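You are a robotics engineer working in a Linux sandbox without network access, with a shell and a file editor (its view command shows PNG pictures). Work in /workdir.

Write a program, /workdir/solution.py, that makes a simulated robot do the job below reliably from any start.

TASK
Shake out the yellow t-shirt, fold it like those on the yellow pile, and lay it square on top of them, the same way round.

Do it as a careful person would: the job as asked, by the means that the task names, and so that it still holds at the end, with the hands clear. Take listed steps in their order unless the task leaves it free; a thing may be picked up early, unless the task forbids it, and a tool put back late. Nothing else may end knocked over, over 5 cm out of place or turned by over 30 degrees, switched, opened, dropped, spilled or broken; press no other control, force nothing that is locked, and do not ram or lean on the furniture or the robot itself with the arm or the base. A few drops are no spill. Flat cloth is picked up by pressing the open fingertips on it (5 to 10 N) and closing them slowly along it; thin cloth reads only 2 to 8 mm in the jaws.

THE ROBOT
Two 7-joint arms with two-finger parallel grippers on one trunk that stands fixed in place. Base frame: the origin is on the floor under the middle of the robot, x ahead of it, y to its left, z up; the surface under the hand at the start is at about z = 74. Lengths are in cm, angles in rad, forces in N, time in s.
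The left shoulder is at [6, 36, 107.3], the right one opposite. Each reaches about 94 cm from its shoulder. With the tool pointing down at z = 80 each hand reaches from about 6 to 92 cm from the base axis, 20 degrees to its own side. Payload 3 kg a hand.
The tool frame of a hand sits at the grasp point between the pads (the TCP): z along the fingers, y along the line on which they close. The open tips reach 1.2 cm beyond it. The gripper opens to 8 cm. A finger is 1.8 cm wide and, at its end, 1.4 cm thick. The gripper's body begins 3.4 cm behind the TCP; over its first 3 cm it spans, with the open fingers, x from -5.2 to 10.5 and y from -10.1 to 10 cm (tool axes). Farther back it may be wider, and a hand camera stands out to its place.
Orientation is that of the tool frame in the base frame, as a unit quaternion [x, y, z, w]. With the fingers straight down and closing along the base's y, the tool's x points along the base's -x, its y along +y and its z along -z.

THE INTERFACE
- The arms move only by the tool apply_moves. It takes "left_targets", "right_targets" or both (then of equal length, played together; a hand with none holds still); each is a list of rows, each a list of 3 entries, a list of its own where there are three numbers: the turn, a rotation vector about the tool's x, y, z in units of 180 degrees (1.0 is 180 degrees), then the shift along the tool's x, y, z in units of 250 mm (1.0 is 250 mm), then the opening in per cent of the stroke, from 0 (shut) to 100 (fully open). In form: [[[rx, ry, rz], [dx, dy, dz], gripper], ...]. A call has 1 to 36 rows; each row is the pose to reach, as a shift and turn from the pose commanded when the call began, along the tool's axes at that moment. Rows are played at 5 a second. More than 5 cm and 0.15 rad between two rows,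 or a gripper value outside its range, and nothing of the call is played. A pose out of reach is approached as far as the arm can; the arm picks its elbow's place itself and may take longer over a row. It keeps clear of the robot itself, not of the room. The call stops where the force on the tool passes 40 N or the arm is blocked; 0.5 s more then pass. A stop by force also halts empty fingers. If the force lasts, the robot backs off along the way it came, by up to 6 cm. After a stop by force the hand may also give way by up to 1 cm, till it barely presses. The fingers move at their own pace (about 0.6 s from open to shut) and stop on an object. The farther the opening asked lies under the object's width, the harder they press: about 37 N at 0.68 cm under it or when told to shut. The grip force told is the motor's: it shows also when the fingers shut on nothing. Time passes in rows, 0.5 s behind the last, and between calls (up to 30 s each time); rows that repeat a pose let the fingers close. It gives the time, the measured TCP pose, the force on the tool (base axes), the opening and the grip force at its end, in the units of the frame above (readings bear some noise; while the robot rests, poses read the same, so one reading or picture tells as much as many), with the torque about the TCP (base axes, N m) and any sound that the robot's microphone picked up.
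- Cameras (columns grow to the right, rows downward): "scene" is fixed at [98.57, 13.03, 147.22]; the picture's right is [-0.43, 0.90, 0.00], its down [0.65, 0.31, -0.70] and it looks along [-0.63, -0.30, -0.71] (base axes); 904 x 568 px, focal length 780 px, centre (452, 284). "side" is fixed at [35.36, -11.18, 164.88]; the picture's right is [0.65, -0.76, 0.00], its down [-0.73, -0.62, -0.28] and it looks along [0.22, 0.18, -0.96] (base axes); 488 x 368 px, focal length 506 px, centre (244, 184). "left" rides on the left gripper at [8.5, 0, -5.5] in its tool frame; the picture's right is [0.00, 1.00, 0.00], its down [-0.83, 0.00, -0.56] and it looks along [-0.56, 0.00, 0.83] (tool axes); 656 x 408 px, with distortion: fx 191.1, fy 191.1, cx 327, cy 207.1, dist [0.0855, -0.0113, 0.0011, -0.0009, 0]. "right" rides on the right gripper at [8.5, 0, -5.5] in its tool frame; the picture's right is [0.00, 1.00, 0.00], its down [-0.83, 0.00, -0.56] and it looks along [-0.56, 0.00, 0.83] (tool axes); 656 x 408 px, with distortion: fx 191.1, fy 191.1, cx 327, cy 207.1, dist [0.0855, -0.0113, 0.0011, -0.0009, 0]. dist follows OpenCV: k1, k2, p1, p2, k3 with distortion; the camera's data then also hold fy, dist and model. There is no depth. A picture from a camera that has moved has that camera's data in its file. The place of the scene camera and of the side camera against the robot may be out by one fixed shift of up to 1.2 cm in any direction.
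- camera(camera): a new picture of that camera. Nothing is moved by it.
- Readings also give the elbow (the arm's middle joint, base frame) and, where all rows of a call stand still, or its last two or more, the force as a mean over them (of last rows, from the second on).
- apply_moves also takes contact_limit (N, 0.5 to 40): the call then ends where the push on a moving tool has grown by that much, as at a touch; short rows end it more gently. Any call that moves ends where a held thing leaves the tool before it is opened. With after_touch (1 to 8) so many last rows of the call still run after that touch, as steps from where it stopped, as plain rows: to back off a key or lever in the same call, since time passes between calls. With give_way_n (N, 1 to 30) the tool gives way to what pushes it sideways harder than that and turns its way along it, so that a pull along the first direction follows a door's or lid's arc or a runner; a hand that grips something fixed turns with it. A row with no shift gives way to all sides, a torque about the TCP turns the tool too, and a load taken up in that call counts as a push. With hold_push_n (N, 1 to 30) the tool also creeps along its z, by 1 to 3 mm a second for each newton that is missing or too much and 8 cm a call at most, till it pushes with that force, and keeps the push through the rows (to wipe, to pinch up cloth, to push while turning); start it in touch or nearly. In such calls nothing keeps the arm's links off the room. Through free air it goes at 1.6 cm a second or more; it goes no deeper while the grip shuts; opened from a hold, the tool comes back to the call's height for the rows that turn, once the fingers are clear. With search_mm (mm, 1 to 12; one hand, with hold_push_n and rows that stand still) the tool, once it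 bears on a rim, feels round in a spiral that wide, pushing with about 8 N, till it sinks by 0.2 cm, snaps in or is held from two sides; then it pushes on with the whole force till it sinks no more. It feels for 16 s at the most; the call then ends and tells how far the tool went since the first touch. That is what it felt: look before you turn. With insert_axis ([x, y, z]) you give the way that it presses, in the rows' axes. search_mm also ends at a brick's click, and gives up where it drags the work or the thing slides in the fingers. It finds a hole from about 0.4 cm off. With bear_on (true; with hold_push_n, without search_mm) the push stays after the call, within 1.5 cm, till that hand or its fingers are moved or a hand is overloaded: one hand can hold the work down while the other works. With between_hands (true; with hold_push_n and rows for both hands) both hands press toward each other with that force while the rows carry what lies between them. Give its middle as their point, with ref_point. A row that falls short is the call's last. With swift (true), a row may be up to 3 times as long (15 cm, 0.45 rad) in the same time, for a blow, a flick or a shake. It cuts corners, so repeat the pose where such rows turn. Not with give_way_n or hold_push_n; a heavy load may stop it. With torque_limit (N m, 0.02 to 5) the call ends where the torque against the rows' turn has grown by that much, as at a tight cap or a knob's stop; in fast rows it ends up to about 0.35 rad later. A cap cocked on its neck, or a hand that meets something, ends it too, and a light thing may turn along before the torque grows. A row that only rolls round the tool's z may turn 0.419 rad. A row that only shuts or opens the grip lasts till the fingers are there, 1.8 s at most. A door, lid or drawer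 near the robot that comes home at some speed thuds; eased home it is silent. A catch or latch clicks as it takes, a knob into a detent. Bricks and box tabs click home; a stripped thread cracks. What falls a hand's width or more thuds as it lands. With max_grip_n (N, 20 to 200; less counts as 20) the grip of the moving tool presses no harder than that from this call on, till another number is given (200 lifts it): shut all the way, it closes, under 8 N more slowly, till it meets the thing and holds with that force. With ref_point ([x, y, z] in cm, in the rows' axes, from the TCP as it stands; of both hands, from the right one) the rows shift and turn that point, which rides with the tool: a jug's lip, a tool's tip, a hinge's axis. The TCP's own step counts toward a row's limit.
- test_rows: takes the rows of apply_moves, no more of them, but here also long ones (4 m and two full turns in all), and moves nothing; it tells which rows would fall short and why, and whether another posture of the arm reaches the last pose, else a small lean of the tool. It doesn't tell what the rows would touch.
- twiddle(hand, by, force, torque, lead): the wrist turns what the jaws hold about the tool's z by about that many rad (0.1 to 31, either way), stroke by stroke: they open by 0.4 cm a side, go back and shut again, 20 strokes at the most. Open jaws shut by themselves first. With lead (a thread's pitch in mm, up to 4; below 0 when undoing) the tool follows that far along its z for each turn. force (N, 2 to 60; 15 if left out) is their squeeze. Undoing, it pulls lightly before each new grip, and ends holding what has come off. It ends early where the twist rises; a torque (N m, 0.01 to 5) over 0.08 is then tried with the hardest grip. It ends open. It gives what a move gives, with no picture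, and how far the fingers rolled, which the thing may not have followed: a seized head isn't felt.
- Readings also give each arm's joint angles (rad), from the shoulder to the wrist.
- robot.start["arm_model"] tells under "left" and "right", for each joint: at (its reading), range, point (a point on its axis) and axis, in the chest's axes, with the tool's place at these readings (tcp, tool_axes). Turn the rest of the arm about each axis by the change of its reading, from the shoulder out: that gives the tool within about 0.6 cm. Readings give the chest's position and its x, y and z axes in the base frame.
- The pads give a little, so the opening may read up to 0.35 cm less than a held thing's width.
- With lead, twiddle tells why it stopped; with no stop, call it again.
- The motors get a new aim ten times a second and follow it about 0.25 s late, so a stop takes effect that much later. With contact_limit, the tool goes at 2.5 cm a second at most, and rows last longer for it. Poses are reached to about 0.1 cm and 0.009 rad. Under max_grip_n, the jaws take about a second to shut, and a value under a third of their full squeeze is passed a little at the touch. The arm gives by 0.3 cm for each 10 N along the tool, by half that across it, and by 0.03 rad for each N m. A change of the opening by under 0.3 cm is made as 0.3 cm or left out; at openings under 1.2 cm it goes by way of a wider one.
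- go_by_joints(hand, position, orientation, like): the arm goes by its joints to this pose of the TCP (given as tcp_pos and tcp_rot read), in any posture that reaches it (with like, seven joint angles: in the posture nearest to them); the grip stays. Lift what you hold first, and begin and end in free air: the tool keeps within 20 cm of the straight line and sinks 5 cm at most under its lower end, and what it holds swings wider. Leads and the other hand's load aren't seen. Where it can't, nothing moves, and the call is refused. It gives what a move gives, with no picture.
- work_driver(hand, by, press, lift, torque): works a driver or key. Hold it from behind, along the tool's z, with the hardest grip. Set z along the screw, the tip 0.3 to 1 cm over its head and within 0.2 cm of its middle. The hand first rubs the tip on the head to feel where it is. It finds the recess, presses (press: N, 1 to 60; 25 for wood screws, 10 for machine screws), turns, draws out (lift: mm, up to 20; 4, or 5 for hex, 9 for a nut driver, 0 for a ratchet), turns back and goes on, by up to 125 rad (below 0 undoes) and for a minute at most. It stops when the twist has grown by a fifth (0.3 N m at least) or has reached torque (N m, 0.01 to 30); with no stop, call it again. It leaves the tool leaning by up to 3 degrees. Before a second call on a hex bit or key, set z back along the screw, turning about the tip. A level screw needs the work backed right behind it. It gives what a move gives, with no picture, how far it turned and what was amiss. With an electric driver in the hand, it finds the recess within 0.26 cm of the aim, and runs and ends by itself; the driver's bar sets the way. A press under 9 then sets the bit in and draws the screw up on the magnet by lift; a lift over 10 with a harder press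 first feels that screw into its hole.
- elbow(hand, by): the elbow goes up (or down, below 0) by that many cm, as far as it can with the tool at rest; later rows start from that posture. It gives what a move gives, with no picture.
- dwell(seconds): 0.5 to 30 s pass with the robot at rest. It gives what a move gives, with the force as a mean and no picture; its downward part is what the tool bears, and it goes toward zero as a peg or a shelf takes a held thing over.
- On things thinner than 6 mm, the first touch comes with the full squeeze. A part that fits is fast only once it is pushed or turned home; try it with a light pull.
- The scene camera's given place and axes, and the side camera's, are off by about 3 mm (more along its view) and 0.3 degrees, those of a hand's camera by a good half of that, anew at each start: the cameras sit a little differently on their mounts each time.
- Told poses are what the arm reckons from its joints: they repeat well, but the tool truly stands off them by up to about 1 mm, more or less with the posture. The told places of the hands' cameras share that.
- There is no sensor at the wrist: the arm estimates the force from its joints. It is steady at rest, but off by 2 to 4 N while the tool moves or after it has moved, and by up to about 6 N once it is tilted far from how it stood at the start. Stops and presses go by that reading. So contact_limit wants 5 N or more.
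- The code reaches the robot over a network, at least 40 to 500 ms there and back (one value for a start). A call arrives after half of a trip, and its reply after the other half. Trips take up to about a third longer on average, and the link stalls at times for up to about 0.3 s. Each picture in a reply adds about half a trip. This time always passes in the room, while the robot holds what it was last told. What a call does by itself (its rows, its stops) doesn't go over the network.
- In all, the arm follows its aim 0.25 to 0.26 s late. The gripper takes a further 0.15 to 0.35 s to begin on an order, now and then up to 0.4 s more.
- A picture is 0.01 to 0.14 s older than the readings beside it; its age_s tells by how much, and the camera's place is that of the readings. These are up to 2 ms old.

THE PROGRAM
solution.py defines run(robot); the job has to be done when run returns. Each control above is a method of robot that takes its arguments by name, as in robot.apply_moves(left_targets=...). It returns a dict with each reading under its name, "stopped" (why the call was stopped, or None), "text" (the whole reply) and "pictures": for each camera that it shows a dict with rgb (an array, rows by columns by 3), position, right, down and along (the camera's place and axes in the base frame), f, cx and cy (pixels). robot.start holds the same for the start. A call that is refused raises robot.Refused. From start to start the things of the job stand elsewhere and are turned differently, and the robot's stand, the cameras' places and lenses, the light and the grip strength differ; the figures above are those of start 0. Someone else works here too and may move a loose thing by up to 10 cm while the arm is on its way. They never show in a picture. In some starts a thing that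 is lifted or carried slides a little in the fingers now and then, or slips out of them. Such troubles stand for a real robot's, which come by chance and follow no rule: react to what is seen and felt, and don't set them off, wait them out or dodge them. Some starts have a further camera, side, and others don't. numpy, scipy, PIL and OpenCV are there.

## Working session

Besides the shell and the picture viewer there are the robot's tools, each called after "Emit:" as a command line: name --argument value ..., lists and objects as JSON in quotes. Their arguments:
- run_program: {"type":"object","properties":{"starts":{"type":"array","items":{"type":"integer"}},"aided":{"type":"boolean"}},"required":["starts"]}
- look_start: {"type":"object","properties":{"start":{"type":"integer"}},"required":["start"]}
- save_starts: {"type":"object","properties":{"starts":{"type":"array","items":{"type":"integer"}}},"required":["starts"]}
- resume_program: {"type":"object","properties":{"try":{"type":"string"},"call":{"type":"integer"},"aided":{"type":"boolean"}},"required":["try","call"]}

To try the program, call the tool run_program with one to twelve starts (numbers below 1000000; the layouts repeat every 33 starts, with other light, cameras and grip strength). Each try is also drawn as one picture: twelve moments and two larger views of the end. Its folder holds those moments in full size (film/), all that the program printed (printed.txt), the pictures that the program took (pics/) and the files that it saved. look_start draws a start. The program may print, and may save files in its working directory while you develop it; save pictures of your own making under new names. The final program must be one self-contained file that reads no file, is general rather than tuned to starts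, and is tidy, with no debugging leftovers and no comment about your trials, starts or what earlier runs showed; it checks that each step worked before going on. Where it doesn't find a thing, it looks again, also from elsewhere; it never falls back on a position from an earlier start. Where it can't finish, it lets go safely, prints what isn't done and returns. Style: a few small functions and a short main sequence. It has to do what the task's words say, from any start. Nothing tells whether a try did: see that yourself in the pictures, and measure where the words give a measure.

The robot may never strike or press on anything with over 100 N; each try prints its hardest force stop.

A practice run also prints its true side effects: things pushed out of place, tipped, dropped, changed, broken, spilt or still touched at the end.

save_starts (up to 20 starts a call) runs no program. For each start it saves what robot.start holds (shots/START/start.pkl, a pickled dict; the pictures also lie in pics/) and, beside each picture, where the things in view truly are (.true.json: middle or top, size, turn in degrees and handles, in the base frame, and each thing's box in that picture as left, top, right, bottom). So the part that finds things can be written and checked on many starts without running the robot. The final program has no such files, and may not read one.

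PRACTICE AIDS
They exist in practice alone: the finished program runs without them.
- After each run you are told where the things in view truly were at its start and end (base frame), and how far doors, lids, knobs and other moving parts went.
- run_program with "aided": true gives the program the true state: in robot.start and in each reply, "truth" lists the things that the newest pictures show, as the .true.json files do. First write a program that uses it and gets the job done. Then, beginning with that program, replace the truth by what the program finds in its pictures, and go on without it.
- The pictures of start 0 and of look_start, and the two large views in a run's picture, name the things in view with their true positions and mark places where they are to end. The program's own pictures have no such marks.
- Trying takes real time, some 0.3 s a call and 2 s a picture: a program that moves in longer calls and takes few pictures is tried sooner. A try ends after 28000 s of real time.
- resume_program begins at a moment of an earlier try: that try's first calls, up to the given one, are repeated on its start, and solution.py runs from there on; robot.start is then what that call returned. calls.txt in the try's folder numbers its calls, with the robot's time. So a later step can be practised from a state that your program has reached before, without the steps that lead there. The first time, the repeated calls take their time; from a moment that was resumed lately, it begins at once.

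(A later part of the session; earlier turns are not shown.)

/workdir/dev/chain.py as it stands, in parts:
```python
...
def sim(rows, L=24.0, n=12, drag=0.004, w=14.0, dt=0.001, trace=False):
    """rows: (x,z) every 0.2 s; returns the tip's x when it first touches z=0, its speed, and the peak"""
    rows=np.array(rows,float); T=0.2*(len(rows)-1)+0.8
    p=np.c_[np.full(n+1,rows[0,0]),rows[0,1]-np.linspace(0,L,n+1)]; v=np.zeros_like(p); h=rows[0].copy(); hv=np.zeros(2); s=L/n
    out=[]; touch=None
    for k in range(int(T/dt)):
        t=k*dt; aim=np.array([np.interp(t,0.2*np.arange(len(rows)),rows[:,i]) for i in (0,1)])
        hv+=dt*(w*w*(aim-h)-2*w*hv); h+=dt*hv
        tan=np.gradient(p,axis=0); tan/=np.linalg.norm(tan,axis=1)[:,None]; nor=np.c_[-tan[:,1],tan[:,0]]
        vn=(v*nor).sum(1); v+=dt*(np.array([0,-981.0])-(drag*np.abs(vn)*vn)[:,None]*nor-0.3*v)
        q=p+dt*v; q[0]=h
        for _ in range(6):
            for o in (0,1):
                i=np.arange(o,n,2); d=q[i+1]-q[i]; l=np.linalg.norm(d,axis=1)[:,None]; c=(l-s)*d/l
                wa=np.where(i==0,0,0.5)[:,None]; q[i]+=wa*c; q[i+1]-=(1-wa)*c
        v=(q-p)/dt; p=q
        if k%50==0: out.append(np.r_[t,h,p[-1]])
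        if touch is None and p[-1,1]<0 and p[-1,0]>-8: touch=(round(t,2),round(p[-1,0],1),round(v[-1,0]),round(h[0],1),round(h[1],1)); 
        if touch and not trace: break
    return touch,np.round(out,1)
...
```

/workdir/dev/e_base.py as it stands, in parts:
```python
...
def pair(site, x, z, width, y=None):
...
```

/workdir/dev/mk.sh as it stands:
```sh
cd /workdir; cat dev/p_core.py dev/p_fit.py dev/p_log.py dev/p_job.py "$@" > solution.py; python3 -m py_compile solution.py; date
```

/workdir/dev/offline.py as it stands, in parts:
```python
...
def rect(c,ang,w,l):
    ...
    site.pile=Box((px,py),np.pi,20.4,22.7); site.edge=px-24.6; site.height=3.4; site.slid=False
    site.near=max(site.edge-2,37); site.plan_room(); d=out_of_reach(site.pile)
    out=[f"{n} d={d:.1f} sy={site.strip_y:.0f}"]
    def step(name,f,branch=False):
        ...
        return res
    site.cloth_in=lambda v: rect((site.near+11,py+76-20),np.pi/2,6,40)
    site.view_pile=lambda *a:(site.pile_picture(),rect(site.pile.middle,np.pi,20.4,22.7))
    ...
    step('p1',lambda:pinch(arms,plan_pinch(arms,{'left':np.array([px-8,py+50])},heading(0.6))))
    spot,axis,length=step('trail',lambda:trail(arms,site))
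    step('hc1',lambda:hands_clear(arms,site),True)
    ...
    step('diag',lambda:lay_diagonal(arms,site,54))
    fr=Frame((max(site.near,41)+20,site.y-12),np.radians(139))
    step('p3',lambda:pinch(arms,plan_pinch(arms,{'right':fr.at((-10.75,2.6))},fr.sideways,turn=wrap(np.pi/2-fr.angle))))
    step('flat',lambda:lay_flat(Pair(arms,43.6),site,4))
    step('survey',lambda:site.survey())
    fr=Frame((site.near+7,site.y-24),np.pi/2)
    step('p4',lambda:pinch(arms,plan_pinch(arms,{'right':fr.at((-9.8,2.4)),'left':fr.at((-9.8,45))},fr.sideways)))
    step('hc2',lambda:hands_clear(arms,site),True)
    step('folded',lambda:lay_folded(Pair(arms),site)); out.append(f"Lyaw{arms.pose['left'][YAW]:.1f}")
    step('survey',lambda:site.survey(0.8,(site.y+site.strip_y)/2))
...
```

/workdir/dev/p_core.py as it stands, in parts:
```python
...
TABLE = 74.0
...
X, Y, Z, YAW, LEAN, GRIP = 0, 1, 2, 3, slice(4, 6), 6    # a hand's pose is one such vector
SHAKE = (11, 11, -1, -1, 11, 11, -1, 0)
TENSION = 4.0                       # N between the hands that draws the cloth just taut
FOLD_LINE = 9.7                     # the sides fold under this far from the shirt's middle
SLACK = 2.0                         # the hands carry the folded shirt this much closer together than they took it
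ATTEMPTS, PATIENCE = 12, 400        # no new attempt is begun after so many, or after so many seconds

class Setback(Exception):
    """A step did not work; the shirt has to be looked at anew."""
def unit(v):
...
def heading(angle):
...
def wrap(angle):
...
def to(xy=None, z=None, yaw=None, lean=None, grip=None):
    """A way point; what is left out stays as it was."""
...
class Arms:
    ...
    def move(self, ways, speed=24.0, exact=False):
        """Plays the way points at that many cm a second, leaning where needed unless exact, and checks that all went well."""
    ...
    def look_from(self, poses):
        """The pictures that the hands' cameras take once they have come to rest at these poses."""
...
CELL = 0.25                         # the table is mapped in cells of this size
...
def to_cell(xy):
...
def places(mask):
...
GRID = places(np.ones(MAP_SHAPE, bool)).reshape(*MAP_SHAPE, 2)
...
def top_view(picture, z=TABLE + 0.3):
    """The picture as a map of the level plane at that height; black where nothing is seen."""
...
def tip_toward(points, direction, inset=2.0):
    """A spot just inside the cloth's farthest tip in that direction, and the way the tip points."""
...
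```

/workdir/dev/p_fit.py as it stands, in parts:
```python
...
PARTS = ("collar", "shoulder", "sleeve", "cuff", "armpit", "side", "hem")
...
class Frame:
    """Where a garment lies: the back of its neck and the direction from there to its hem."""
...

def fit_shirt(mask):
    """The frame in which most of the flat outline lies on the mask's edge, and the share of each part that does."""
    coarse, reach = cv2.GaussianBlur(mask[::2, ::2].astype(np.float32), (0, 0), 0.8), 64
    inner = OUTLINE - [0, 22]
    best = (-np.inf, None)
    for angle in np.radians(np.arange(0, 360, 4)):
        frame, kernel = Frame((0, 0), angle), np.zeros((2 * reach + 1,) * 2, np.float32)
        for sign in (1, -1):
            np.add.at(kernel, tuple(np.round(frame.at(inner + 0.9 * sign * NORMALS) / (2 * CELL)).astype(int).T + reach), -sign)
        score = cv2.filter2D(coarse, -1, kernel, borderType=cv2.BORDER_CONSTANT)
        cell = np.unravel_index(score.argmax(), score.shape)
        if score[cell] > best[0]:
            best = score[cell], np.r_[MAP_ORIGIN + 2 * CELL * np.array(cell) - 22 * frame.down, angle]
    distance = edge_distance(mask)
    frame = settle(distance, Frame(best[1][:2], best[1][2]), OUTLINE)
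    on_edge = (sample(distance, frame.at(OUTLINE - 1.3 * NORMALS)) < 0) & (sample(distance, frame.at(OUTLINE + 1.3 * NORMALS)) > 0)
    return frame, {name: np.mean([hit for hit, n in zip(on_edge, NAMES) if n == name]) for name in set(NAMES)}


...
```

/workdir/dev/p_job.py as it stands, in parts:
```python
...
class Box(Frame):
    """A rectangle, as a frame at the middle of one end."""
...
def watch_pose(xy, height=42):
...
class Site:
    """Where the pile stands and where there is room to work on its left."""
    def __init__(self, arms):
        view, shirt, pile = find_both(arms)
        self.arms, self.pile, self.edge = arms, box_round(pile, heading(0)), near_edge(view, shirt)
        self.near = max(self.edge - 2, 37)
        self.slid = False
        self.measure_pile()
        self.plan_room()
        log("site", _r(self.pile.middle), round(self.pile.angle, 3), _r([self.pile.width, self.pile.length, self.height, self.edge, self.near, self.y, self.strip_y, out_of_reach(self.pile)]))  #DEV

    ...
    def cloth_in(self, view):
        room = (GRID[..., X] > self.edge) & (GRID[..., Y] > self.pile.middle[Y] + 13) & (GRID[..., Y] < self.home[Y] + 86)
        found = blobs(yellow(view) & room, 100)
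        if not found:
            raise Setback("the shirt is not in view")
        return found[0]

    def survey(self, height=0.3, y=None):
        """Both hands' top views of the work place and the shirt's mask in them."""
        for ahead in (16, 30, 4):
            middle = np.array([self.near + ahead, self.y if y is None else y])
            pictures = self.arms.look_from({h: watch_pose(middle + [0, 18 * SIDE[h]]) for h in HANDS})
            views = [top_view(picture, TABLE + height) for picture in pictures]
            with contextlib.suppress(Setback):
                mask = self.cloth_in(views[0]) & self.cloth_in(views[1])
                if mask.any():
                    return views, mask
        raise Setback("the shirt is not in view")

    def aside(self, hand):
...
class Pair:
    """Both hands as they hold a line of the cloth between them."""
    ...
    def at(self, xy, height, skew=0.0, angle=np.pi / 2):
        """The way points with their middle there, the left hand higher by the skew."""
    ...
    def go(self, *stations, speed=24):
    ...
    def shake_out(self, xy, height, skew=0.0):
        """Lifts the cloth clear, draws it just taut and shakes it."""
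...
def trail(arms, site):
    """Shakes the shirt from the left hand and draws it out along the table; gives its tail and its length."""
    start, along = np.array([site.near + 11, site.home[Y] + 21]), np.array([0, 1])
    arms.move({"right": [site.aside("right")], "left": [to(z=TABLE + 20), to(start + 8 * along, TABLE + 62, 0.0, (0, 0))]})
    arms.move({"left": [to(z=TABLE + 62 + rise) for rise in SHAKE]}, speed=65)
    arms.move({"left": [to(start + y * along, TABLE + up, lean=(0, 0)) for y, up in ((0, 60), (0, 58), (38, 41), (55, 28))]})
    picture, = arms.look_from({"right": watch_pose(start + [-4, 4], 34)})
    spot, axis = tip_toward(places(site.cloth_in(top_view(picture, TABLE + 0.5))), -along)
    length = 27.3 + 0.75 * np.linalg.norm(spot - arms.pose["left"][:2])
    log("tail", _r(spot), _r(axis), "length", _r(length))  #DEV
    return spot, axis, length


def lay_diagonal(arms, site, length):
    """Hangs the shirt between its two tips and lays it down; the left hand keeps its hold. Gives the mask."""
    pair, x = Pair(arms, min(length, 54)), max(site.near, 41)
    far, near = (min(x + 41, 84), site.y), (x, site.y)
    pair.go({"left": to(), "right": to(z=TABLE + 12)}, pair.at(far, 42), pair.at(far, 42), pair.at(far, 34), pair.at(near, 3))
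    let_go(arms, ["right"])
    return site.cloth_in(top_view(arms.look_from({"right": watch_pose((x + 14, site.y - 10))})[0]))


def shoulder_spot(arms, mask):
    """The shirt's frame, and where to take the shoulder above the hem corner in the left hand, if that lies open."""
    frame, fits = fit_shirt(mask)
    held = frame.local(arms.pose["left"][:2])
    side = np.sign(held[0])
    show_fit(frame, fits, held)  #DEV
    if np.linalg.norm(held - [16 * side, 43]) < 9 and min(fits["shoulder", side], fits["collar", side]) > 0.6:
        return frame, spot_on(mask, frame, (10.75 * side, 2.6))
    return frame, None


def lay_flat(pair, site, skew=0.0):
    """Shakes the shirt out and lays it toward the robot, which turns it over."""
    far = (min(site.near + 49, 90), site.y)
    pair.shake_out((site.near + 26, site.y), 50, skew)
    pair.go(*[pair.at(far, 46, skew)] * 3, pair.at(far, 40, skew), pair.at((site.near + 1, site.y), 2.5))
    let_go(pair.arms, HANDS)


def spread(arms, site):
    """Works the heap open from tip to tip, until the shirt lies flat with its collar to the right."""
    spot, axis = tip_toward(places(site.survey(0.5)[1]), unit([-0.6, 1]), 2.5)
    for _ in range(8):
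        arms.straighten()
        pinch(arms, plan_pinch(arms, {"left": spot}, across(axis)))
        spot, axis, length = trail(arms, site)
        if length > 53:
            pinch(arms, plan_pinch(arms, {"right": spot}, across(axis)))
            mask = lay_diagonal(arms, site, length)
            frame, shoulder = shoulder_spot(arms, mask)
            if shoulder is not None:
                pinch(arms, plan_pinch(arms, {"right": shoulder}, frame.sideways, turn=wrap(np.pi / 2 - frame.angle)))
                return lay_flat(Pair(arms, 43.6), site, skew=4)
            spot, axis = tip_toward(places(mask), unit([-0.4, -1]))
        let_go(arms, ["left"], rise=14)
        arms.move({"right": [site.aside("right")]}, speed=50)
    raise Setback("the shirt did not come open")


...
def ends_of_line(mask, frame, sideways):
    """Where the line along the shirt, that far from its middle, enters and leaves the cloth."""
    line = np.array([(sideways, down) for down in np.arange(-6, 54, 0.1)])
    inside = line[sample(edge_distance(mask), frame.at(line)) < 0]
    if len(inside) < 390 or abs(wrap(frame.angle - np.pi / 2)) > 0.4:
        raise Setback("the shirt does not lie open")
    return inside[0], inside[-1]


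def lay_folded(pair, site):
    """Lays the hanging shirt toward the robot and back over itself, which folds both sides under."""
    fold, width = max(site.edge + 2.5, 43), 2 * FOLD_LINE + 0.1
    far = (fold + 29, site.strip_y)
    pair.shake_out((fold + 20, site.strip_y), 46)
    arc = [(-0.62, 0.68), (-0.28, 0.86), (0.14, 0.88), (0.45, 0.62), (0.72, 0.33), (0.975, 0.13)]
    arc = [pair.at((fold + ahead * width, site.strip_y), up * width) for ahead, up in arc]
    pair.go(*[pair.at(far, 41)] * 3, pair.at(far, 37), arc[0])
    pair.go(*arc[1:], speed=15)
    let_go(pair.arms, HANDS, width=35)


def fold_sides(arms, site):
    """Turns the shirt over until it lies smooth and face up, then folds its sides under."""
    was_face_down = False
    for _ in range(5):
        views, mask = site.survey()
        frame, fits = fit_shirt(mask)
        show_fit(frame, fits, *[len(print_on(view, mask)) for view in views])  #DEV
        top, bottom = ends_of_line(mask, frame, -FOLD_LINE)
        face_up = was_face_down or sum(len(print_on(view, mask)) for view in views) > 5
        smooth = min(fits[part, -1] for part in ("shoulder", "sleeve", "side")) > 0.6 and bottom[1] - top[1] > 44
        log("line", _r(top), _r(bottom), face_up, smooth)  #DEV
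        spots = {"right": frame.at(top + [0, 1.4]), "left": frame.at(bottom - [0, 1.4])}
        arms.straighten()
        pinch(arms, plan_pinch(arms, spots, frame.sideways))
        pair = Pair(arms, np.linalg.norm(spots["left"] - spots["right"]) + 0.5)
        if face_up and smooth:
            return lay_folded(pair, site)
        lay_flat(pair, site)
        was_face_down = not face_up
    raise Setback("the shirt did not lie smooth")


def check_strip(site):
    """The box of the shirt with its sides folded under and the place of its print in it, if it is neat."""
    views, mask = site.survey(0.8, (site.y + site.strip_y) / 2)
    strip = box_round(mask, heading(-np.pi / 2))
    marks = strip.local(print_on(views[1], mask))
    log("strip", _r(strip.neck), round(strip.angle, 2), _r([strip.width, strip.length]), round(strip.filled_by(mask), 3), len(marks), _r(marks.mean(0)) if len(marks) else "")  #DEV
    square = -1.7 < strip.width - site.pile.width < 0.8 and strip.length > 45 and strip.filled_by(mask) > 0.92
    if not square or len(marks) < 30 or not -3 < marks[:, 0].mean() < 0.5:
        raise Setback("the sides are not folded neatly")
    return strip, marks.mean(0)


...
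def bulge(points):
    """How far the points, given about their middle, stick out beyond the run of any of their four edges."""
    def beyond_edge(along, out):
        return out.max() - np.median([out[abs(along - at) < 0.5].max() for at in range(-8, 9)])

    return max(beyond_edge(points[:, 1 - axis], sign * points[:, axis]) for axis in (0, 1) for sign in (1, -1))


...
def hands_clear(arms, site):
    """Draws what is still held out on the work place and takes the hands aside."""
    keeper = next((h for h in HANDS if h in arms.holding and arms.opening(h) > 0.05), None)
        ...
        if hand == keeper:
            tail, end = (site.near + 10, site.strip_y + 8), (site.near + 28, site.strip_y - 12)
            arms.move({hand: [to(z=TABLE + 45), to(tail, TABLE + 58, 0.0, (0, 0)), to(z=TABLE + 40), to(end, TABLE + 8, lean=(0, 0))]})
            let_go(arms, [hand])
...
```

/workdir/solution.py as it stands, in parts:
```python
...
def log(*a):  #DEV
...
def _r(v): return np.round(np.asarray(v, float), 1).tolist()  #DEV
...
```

View /tmp/a.png

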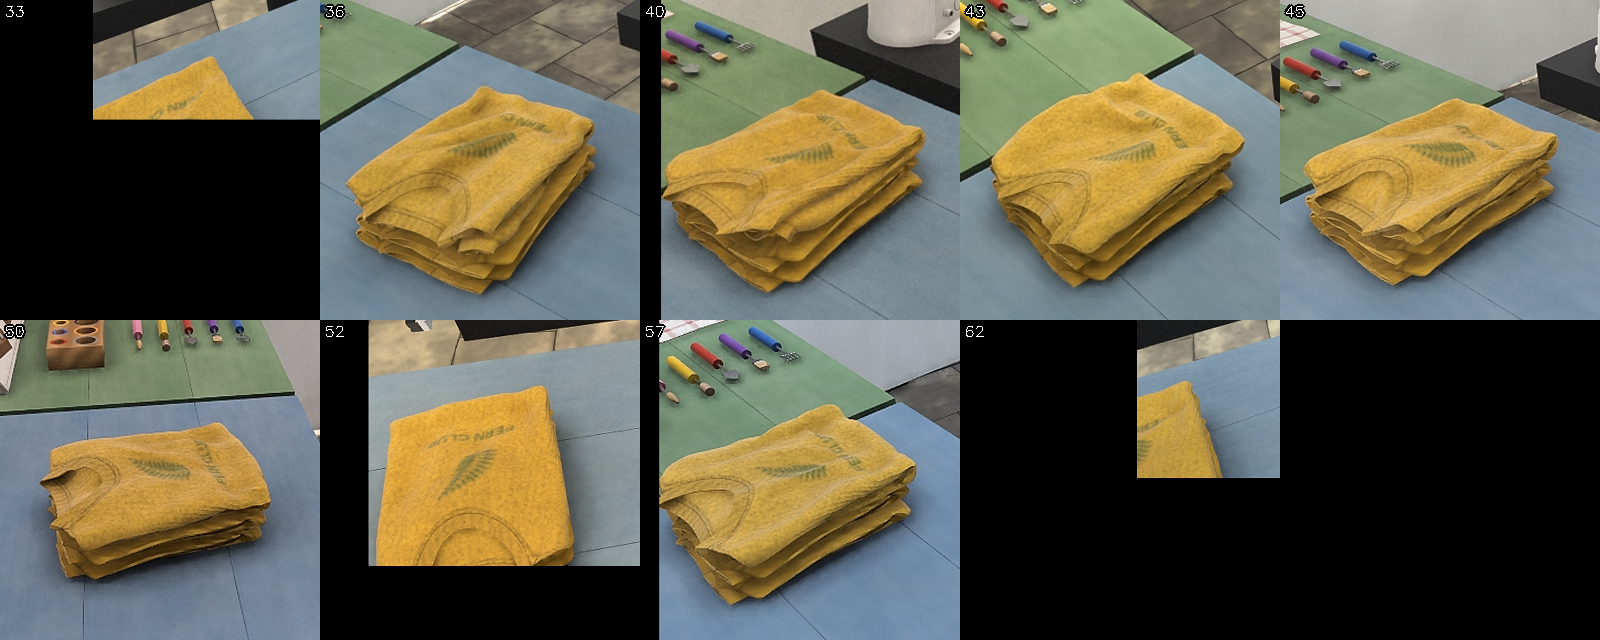

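```bash
cd /workdir && cp dev/p_job.py dev/p_job_031.py && python3 - <<'E'
def sub(p,pairs):
    s=open(p).read()
    for a,b in pairs:
        assert s.count(a)==1,(s.count(a),a)
        s=s.replace(a,b)
    open(p,'w').write(s)
sub('dev/p_core.py',[
("FOLD_LINE = 9.7                     # the sides fold under this far from the shirt's middle\n",
 "FOLD_LINE, FOLD_SPAN = 10.1, 19.5   # the first side folds under this far from the shirt's middle, the second this far from it\n"),
("SLACK = 2.0 ","SLACK = 1.6 "),
("ATTEMPTS, PATIENCE = 12, 400 ","ATTEMPTS, PATIENCE = 12, 500 ")])
sub('dev/p_fit.py',[
("def fit_shirt(mask):","def fit_shirt(mask, angles):"),
("    for angle in np.radians(np.arange(0, 360, 4)):","    for angle in np.radians(angles):")])
sub('dev/p_job.py',[
("self.near = max(self.edge - 2, 37)","self.near = max(self.edge + 3, 38)"),
("room = (GRID[..., X] > self.edge) & (GRID[..., Y] > self.pile.middle[Y] + 13) & (GRID[..., Y] < self.home[Y] + 86)",
 "x, y = np.moveaxis(GRID, -1, 0)\n        room = (x > self.edge + 1.5) & (y > self.pile.middle[Y] + 13) & (y < self.home[Y] + 86)"),
("for ahead in (16, 30, 4):","for ahead in (14, 28, 2):"),
('''    """Shakes the shirt from the left hand and draws it out along the table; gives its tail and its length."""
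    start, along = np.array([site.near + 11, site.home[Y] + 21]), np.array([0, 1])
    arms.move({"right": [site.aside("right")], "left": [to(z=TABLE + 20), to(start + 8 * along, TABLE + 62, 0.0, (0, 0))]})
    arms.move({"left": [to(z=TABLE + 62 + rise) for rise in SHAKE]}, speed=65)
    arms.move({"left": [to(start + y * along, TABLE + up, lean=(0, 0)) for y, up in ((0, 60), (0, 58), (38, 41), (55, 28))]})
    picture, = arms.look_from({"right": watch_pose(start + [-4, 4], 34)})
    spot, axis = tip_toward(places(site.cloth_in(top_view(picture, TABLE + 0.5))), -along)
    length = 27.3 + 0.75 * np.linalg.norm(spot - arms.pose["left"][:2])
    log("tail", _r(spot), _r(axis), "length", _r(length))  #DEV
    return spot, axis, length
''','''    """Shakes the shirt from the left hand and draws it out to the left along the table. Gives the mask."""
    start, along = np.array([site.near + 13, site.home[Y] + 21]), np.array([0, 1])
    arms.move({"right": [site.aside("right")], "left": [to(z=TABLE + 20), to(start + 8 * along, TABLE + 62, 0.0, (0, 0))]})
    arms.move({"left": [to(z=TABLE + 62 + rise) for rise in SHAKE]}, speed=65)
    arms.move({"left": [to(start + y * along, TABLE + up, lean=(0, 0)) for y, up in ((0, 63), (8, 57), (38, 41), (55, 28))]})
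    return site.cloth_in(top_view(arms.look_from({"right": watch_pose(start + [-4, 4], 34)})[0], TABLE + 0.5))
'''),
('''    pair, x = Pair(arms, min(length, 54)), max(site.near, 41)
    far, near = (min(x + 41, 84), site.y), (x, site.y)
''','''    pair, x = Pair(arms, min(length, 54)), np.clip(site.edge + 8, 41, 55)
    far, near = (min(x + 41, 90), site.y), (x, site.y)
'''),
("    frame, fits = fit_shirt(mask)\n    held","    frame, fits = fit_shirt(mask, range(0, 360, 4))\n    held"),
('''    far = (min(site.near + 49, 90), site.y)
    pair.shake_out((site.near + 26, site.y), 50, skew)
    pair.go(*[pair.at(far, 46, skew)] * 3, pair.at(far, 40, skew), pair.at((site.near + 1, site.y), 2.5))
''','''    far = (min(site.near + 48, 90), site.y)
    pair.shake_out((site.near + 25, site.y), 50, skew)
    pair.go(*[pair.at(far, 46, skew)] * 3, pair.at(far, 40, skew), pair.at((site.near, site.y), 2.5))
'''),
('''        spot, axis, length = trail(arms, site)
        if length > 53:
''','''        mask = trail(arms, site)
        spot, axis = tip_toward(places(mask), heading(-np.pi / 2))
        length = 27.3 + 0.75 * np.linalg.norm(spot - arms.pose["left"][:2])
        log("tail", _r(spot), _r(axis), "length", _r(length))  #DEV
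        if length > 53:
'''),
('''            spot, axis = tip_toward(places(mask), unit([-0.4, -1]))
        let_go''','''            spot, axis = likely_hem_corner(places(mask), site.y)
            log("next tip", _r(spot))  #DEV
        if mask[to_cell((site.edge + 2, 0))[X]].sum() * CELL > 15:
            raise Setback("the shirt hangs over the table's edge")
        let_go'''),
('''def lay_flat(pair''','''def likely_hem_corner(points, middle_y):
    """Of a shirt laid down by two tips: the tip that hung lowest if that is on the left, else the right one."""
    spot, axis = tip_toward(points, heading(0))
    return (spot, axis) if spot[Y] > middle_y - 3 else tip_toward(points, unit([-0.4, -1]))


def lay_flat(pair'''),
('''    if len(inside) < 390 or abs(wrap(frame.angle - np.pi / 2)) > 0.4:
''','''    if len(inside) < 320:
'''),
("max(site.edge + 2.5, 43), 2 * FOLD_LINE + 0.1","max(site.edge + 2.5, 43), FOLD_SPAN"),
("    for _ in range(5):\n        views, mask = site.survey()\n        frame, fits = fit_shirt(mask)\n","    for _ in range(6):\n        views, mask = site.survey()\n        frame, fits = fit_shirt(mask, range(72, 112, 4))\n"),
('''        top, bottom = ends_of_line(mask, frame, -FOLD_LINE)
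''','''        if fits["sleeve", -1] < 0.6:
            raise Setback("the shirt's far sleeve does not lie open")
        top, bottom = ends_of_line(mask, frame, -FOLD_LINE)
'''),
('''for part in ("shoulder", "sleeve", "side")) > 0.6''','''for part in ("shoulder", "side")) > 0.6'''),
("tail, end = (site.near + 10, site.strip_y + 8), (site.near + 28, site.strip_y - 12)","tail, end = (site.near + 13, site.strip_y + 8), (site.near + 26, site.strip_y - 14)"),
('''    """How far the points, given about their middle, stick out beyond the run of any of their four edges."""
    def beyond_edge(along, out):
        return out.max() - np.median([out[abs(along - at) < 0.5].max() for at in range(-8, 9)])

    return max(beyond_edge(points[:, 1 - axis], sign * points[:, axis]) for axis in (0, 1) for sign in (1, -1))
''','''    """How far the points, given about their middle, stick out beyond the run of the two sides or of the fold."""
    def beyond_edge(along, out):
        return out.max() - np.median([out[abs(along - at) < 0.5].max(initial=0) for at in range(-8, 9)])

    sideways, down = points.T
    return max(beyond_edge(down, sideways), beyond_edge(down, -sideways), beyond_edge(sideways, down))
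'''),
("not -3 < marks[:, 0].mean() < 0.5","not -2.8 < marks[:, 0].mean() < 0.8"),
])
E
sh dev/mk.sh; cat dev/vis.py | head -30; cat > /tmp/t11.py <<'E'
import sys,glob,os,re,json; os.chdir('/tmp')
exec(open('/workdir/solution.py').read())
def load(f):
    j=json.load(open(f[:-4]+'.json')); p={k:np.array(v) if isinstance(v,list) else v for k,v in j.items()}; p['rgb']=cv2.imread(f)[...,::-1].copy(); return p
for run in sys.argv[1:]:
  for d in sorted(glob.glob(f'/workdir/runs/{run}_*')):
    pics=[]
    for l in open(d+'/log.txt'):
        m=re.match(r'\[(\d+)\] look (left|right)',l)
        if m: pics.append(f'{d}/c{int(m[1]):03d}_{m[2]}.png')
        if l.startswith('site'):
            v=[float(x) for x in re.findall(r'-?[\d.]+',l)]; site=Site.__new__(Site); site.pile=Box(v[:2],v[2],20,22); site.home=site.pile.middle; site.edge=v[6]
        if l.startswith('fit') and not l.strip().endswith(']'):
            a=float(l.split()[3]); ps=[load(f) for f in pics[-2:]]
            mask=site.cloth_in(top_view(ps[0]))&site.cloth_in(top_view(ps[1]))
            fr,fits=fit_shirt(mask,range(72,112,4))
            try: t,b=ends_of_line(mask,fr,-FOLD_LINE); e=f'{t[1]:.1f}..{b[1]:.1f}'
            except Setback: e='short'
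            tr=ps[1]['truth']
            if not 75<a<105 or abs(np.degrees(fr.angle)-a)>2 or b[1]-t[1]<44: print(pics[-1][14:],a,'->',round(np.degrees(fr.angle),1),'neck err',np.round(fr.neck-tr['neck'][:2],1),{p[:4]:round(float(fits[p,-1]),1) for p in PARTS},e)
E
python3 /tmp/t11.py 031 025
```

```text
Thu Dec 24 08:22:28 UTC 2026
import json, cv2, numpy as np
def load(path):
    d=json.load(open(path.replace('.png','.json')))
    for k in ('position','right','down','along','dist'):
        if k in d: d[k]=np.array(d[k],float)
    d['rgb']=cv2.imread(path)[...,::-1].copy()
    return d
def project(p,P):
    q=P-p['position']
    z=q@p['along']; zz=np.maximum(z,1e-3)
    x=(q@p['right'])/zz; y=(q@p['down'])/zz
    r2=x*x+y*y
    ok=(z>1)&(r2<4.0)
    if 'dist' in p:
        k1,k2,p1,p2,k3=p['dist']
        s=1+k1*r2+k2*r2**2+k3*r2**3
        x,y=x*s+2*p1*x*y+p2*(r2+2*x*x), y*s+p1*(r2+2*y*y)+2*p2*x*y
    return np.where(ok,p['f']*x+p['cx'],-99),np.where(ok,p.get('fy',p['f'])*y+p['cy'],-99)
def top(p,z=74.3,x0=10,x1=130,y0=-70,y1=90,res=0.2,grid=True):
    xs=np.arange(x1,x0,-res); ys=np.arange(y1,y0,-res)
    X,Y=np.meshgrid(xs,ys,indexing='ij')
    u,v=project(p,np.dstack([X,Y,np.full_like(X,z)]))
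    im=cv2.remap(p['rgb'],u.astype(np.float32),v.astype(np.float32),cv2.INTER_CUBIC)[...,::-1].copy()
    if grid:
        for x in range(int(np.ceil(x0/10))*10,int(x1),10):
            r=int((x1-x)/res); cv2.putText(im,str(x),(0,r+4),0,0.4,(255,255,255),1)
            for y in range(int(np.ceil(y0/10))*10,int(y1),10):
                cv2.drawMarker(im,(int((y1-y)/res),r),(255,255,255),cv2.MARKER_CROSS,5,1)
        for y in range(int(np.ceil(y0/10))*10,int(y1),10):
            cv2.putText(im,str(y),(int((y1-y)/res)-8,im.shape[0]-4),0,0.4,(255,255,255),1)
031_start33/c047_right.png 87.8 -> 87.8 neck err [ 0.4 -0.7] {'coll': 1.0, 'shou': 1.0, 'slee': 1.0, 'cuff': 0.9, 'armp': 0.8, 'side': 0.7, 'hem': 0.0} 1.8..43.9
031_start33/c058_right.png 88.1 -> 88.1 neck err [-1.1  0.6] {'coll': 1.0, 'shou': 1.0, 'slee': 0.8, 'cuff': 0.9, 'armp': 0.5, 'side': 0.8, 'hem': 0.0} 0.8..44.5
031_start37/c174_right.png -179.7 -> 95.4 neck err [11.5  0.1] {'coll': 0.9, 'shou': 0.9, 'slee': 0.2, 'cuff': 0.0, 'armp': 0.0, 'side': 0.0, 'hem': 0.0} short
031_start40/c081_right.png 129.7 -> 91.0 neck err [-1.1  0.4] {'coll': 1.0, 'shou': 1.0, 'slee': 1.0, 'cuff': 0.9, 'armp': 1.0, 'side': 0.0, 'hem': 0.0} short
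031_start43/c047_right.png 81.7 -> 81.7 neck err [-1.1  0.8] {'coll': 1.0, 'shou': 1.0, 'slee': 1.0, 'cuff': 1.0, 'armp': 1.0, 'side': 0.3, 'hem': 0.0} 1.2..39.0
031_start45/c047_right.png 81.5 -> 81.5 neck err [-0.7  0. ] {'coll': 1.0, 'shou': 1.0, 'slee': 1.0, 'cuff': 0.9, 'armp': 0.8, 'side': 0.7, 'hem': 0.2} 1.4..44.8
031_start48/c047_right.png 89.2 -> 88.9 neck err [-0.5 -0.2] {'coll': 1.0, 'shou': 1.0, 'slee': 1.0, 'cuff': 1.0, 'armp': 0.8, 'side': 0.6, 'hem': 0.0} 1.1..38.5
031_start48/c103_right.png -179.5 -> 81.1 neck err [-1.2  0.4] {'coll': 1.0, 'shou': 1.0, 'slee': 1.0, 'cuff': 1.0, 'armp': 1.0, 'side': 0.3, 'hem': 0.0} 1.3..39.6
031_start52/c193_right.png 88.0 -> 88.0 neck err [ 0.1 -2.4] {'coll': 0.0, 'shou': 0.3, 'slee': 1.0, 'cuff': 0.9, 'armp': 0.8, 'side': 0.9, 'hem': 0.7} 2.7..45.4
031_start62/c047_right.png 90.1 -> 90.1 neck err [0.2 0.4] {'coll': 0.9, 'shou': 0.8, 'slee': 1.0, 'cuff': 0.9, 'armp': 0.5, 'side': 0.9, 'hem': 0.0} 1.9..42.6
025_start10/c080_right.png -174.5 -> 91.8 neck err [7.3 1. ] {'coll': 0.4, 'shou': 0.0, 'slee': 0.0, 'cuff': 0.0, 'armp': 0.0, 'side': 0.0, 'hem': 0.0} short
025_start12/c045_right.png 88.9 -> 88.9 neck err [ 0.8 -2.3] {'coll': 0.0, 'shou': 0.3, 'slee': 1.0, 'cuff': 1.0, 'armp': 0.8, 'side': 0.9, 'hem': 0.7} 2.6..46.3
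025_start12/c186_right.png 179.8 -> 107.3 neck err [15.1  1.4] {'coll': 1.0, 'shou': 0.9, 'slee': 0.0, 'cuff': 0.0, 'armp': 0.0, 'side': 0.0, 'hem': 0.0} short
025_start17/c045_right.png 93.2 -> 93.3 neck err [ 0.8 -0.9] {'coll': 0.2, 'shou': 0.4, 'slee': 1.0, 'cuff': 1.0, 'armp': 0.8, 'side': 1.0, 'hem': 1.0} 2.5..45.3
025_start19/c045_right.png -179.2 -> 90.3 neck err [ 1.  -2.4] {'coll': 0.0, 'shou': 0.0, 'slee': 0.6, 'cuff': 0.9, 'armp': 0.8, 'side': 0.9, 'hem': 0.9} 3.7..46.6
025_start29/c080_right.png 177.8 -> 104.6 neck err [ 7.1 -6.9] {'coll': 0.0, 'shou': 0.0, 'slee': 0.5, 'cuff': 0.0, 'armp': 0.3, 'side': 1.0, 'hem': 1.0} 5.4..46.6
025_start29/c113_right.png 87.8 -> 87.8 neck err [ 0.8 -2.8] {'coll': 0.0, 'shou': 0.3, 'slee': 1.0, 'cuff': 0.9, 'armp': 0.7, 'side': 1.0, 'hem': 1.0} 2.8..46.7
025_start4/c079_right.png -178.7 -> 83.3 neck err [-1.1  0.2] {'coll': 1.0, 'shou': 1.0, 'slee': 1.0, 'cuff': 0.9, 'armp': 1.0, 'side': 0.1, 'hem': 0.0} short
025_start7/c115_right.png 179.0 -> 91.8 neck err [10.8 -1. ] {'coll': 0.5, 'shou': 0.0, 'slee': 0.0, 'cuff': 0.0, 'armp': 0.0, 'side': 0.0, 'hem': 0.0} short
```

```bash
cd /workdir && python3 - <<'E'
s=open('dev/offline.py').read()
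s=s.replace("site.near=max(site.edge-2,37)","site.near=max(site.edge+3,38)")
s=s.replace("spot,axis,length=step('trail',lambda:trail(arms,site))","spot,axis=tip_toward(places(step('trail',lambda:trail(arms,site))),heading(-np.pi/2))")
s=s.replace("rect((site.near+11,py+76-20)","rect((site.near+13,py+76-20)")
s=s.replace("Frame((max(site.near,41)+20,site.y-12),np.radians(139))","Frame((np.clip(site.edge+8,41,55)+19.5,site.y-14),np.radians(137))")
s=s.replace("Frame((site.near+7,site.y-24)","Frame((site.near+7,site.y-24)")
s=s.replace("out.append(f\"Lyaw{arms.pose['left'][YAW]:.1f}\")","pass")
s=s.replace("    step('flat'","    out.append(f\"sh y{arms.pose['right'][YAW]:.1f} L{np.hypot(*arms.pose['right'][LEAN]):.2f}\")\n    step('flat'")
open('dev/offline.py','w').write(s)
E
python3 dev/offline.py
```

```text
0 d=6.1 sy=7 sh y2.4 L0.00 slid6.2 lift:o0.0,g1.9,y1.0 -2.0 t=152
1 d=0.0 sy=8 sh y2.4 L0.00 slid0.0 lift:o0.0,g1.8,y0.9 -4.0 t=122
3 d=15.0 sy=6 sh y2.4 L0.00 slid15.0 lift:o0.0,g2.0,y1.0 -1.0 t=167
4 d=0.0 sy=23 sh y2.7 L0.45 slid0.0 lift:o0.0,g0.4,y0.7 -4.0 t=121
5 d=0.0 sy=13 sh y2.4 L0.00 slid0.0 lift:o0.0,g1.3,y0.9 -4.0 t=120
7 d=0.0 sy=28 sh y3.1 L0.60 slid0.0 lift:o0.0,g0.1,y0.6 -4.0 t=122
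10 d=0.0 sy=7 sh y2.4 L0.00 slid0.0 lift:o0.0,g1.9,y1.0 -4.0 t=123
14 d=0.0 sy=18 sh y2.4 L0.00 slid0.0 lift:o0.0,g0.8,y0.8 -4.0 t=121
15 d=6.0 sy=8 sh y2.4 L0.00 slid6.0 lift:o0.0,g1.8,y0.9 -2.0 t=154
17 d=20.8 sy=27 sh y2.7 L0.60 slid21.5 lift:o0.0,g-3.6,y0.6 -1.5 uncover:o3.7,g12.3,y1.2 t=191
19 d=6.8 sy=2 sh y2.4 L0.00 slid6.8 -2.0 t=152
24 d=0.0 sy=18 sh y2.7 L0.30 slid0.0 lift:o0.0,g0.8,y0.8 -4.0 t=123
25 d=15.7 sy=12 sh y2.4 L0.00 slid16.5 lift:o0.0,g1.2,y0.9 -2.0 t=181
29 d=1.6 sy=8 sh y2.4 L0.00 slid1.7 lift:o0.0,g1.8,y0.9 -2.5 t=146
```

```bash
cd /workdir && sed -i 's/np.clip(site.edge + 8, 41, 55)/np.clip(site.edge + 8, 39, 55)/' dev/p_job.py && sh dev/mk.sh
```

```text
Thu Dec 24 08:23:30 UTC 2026
```

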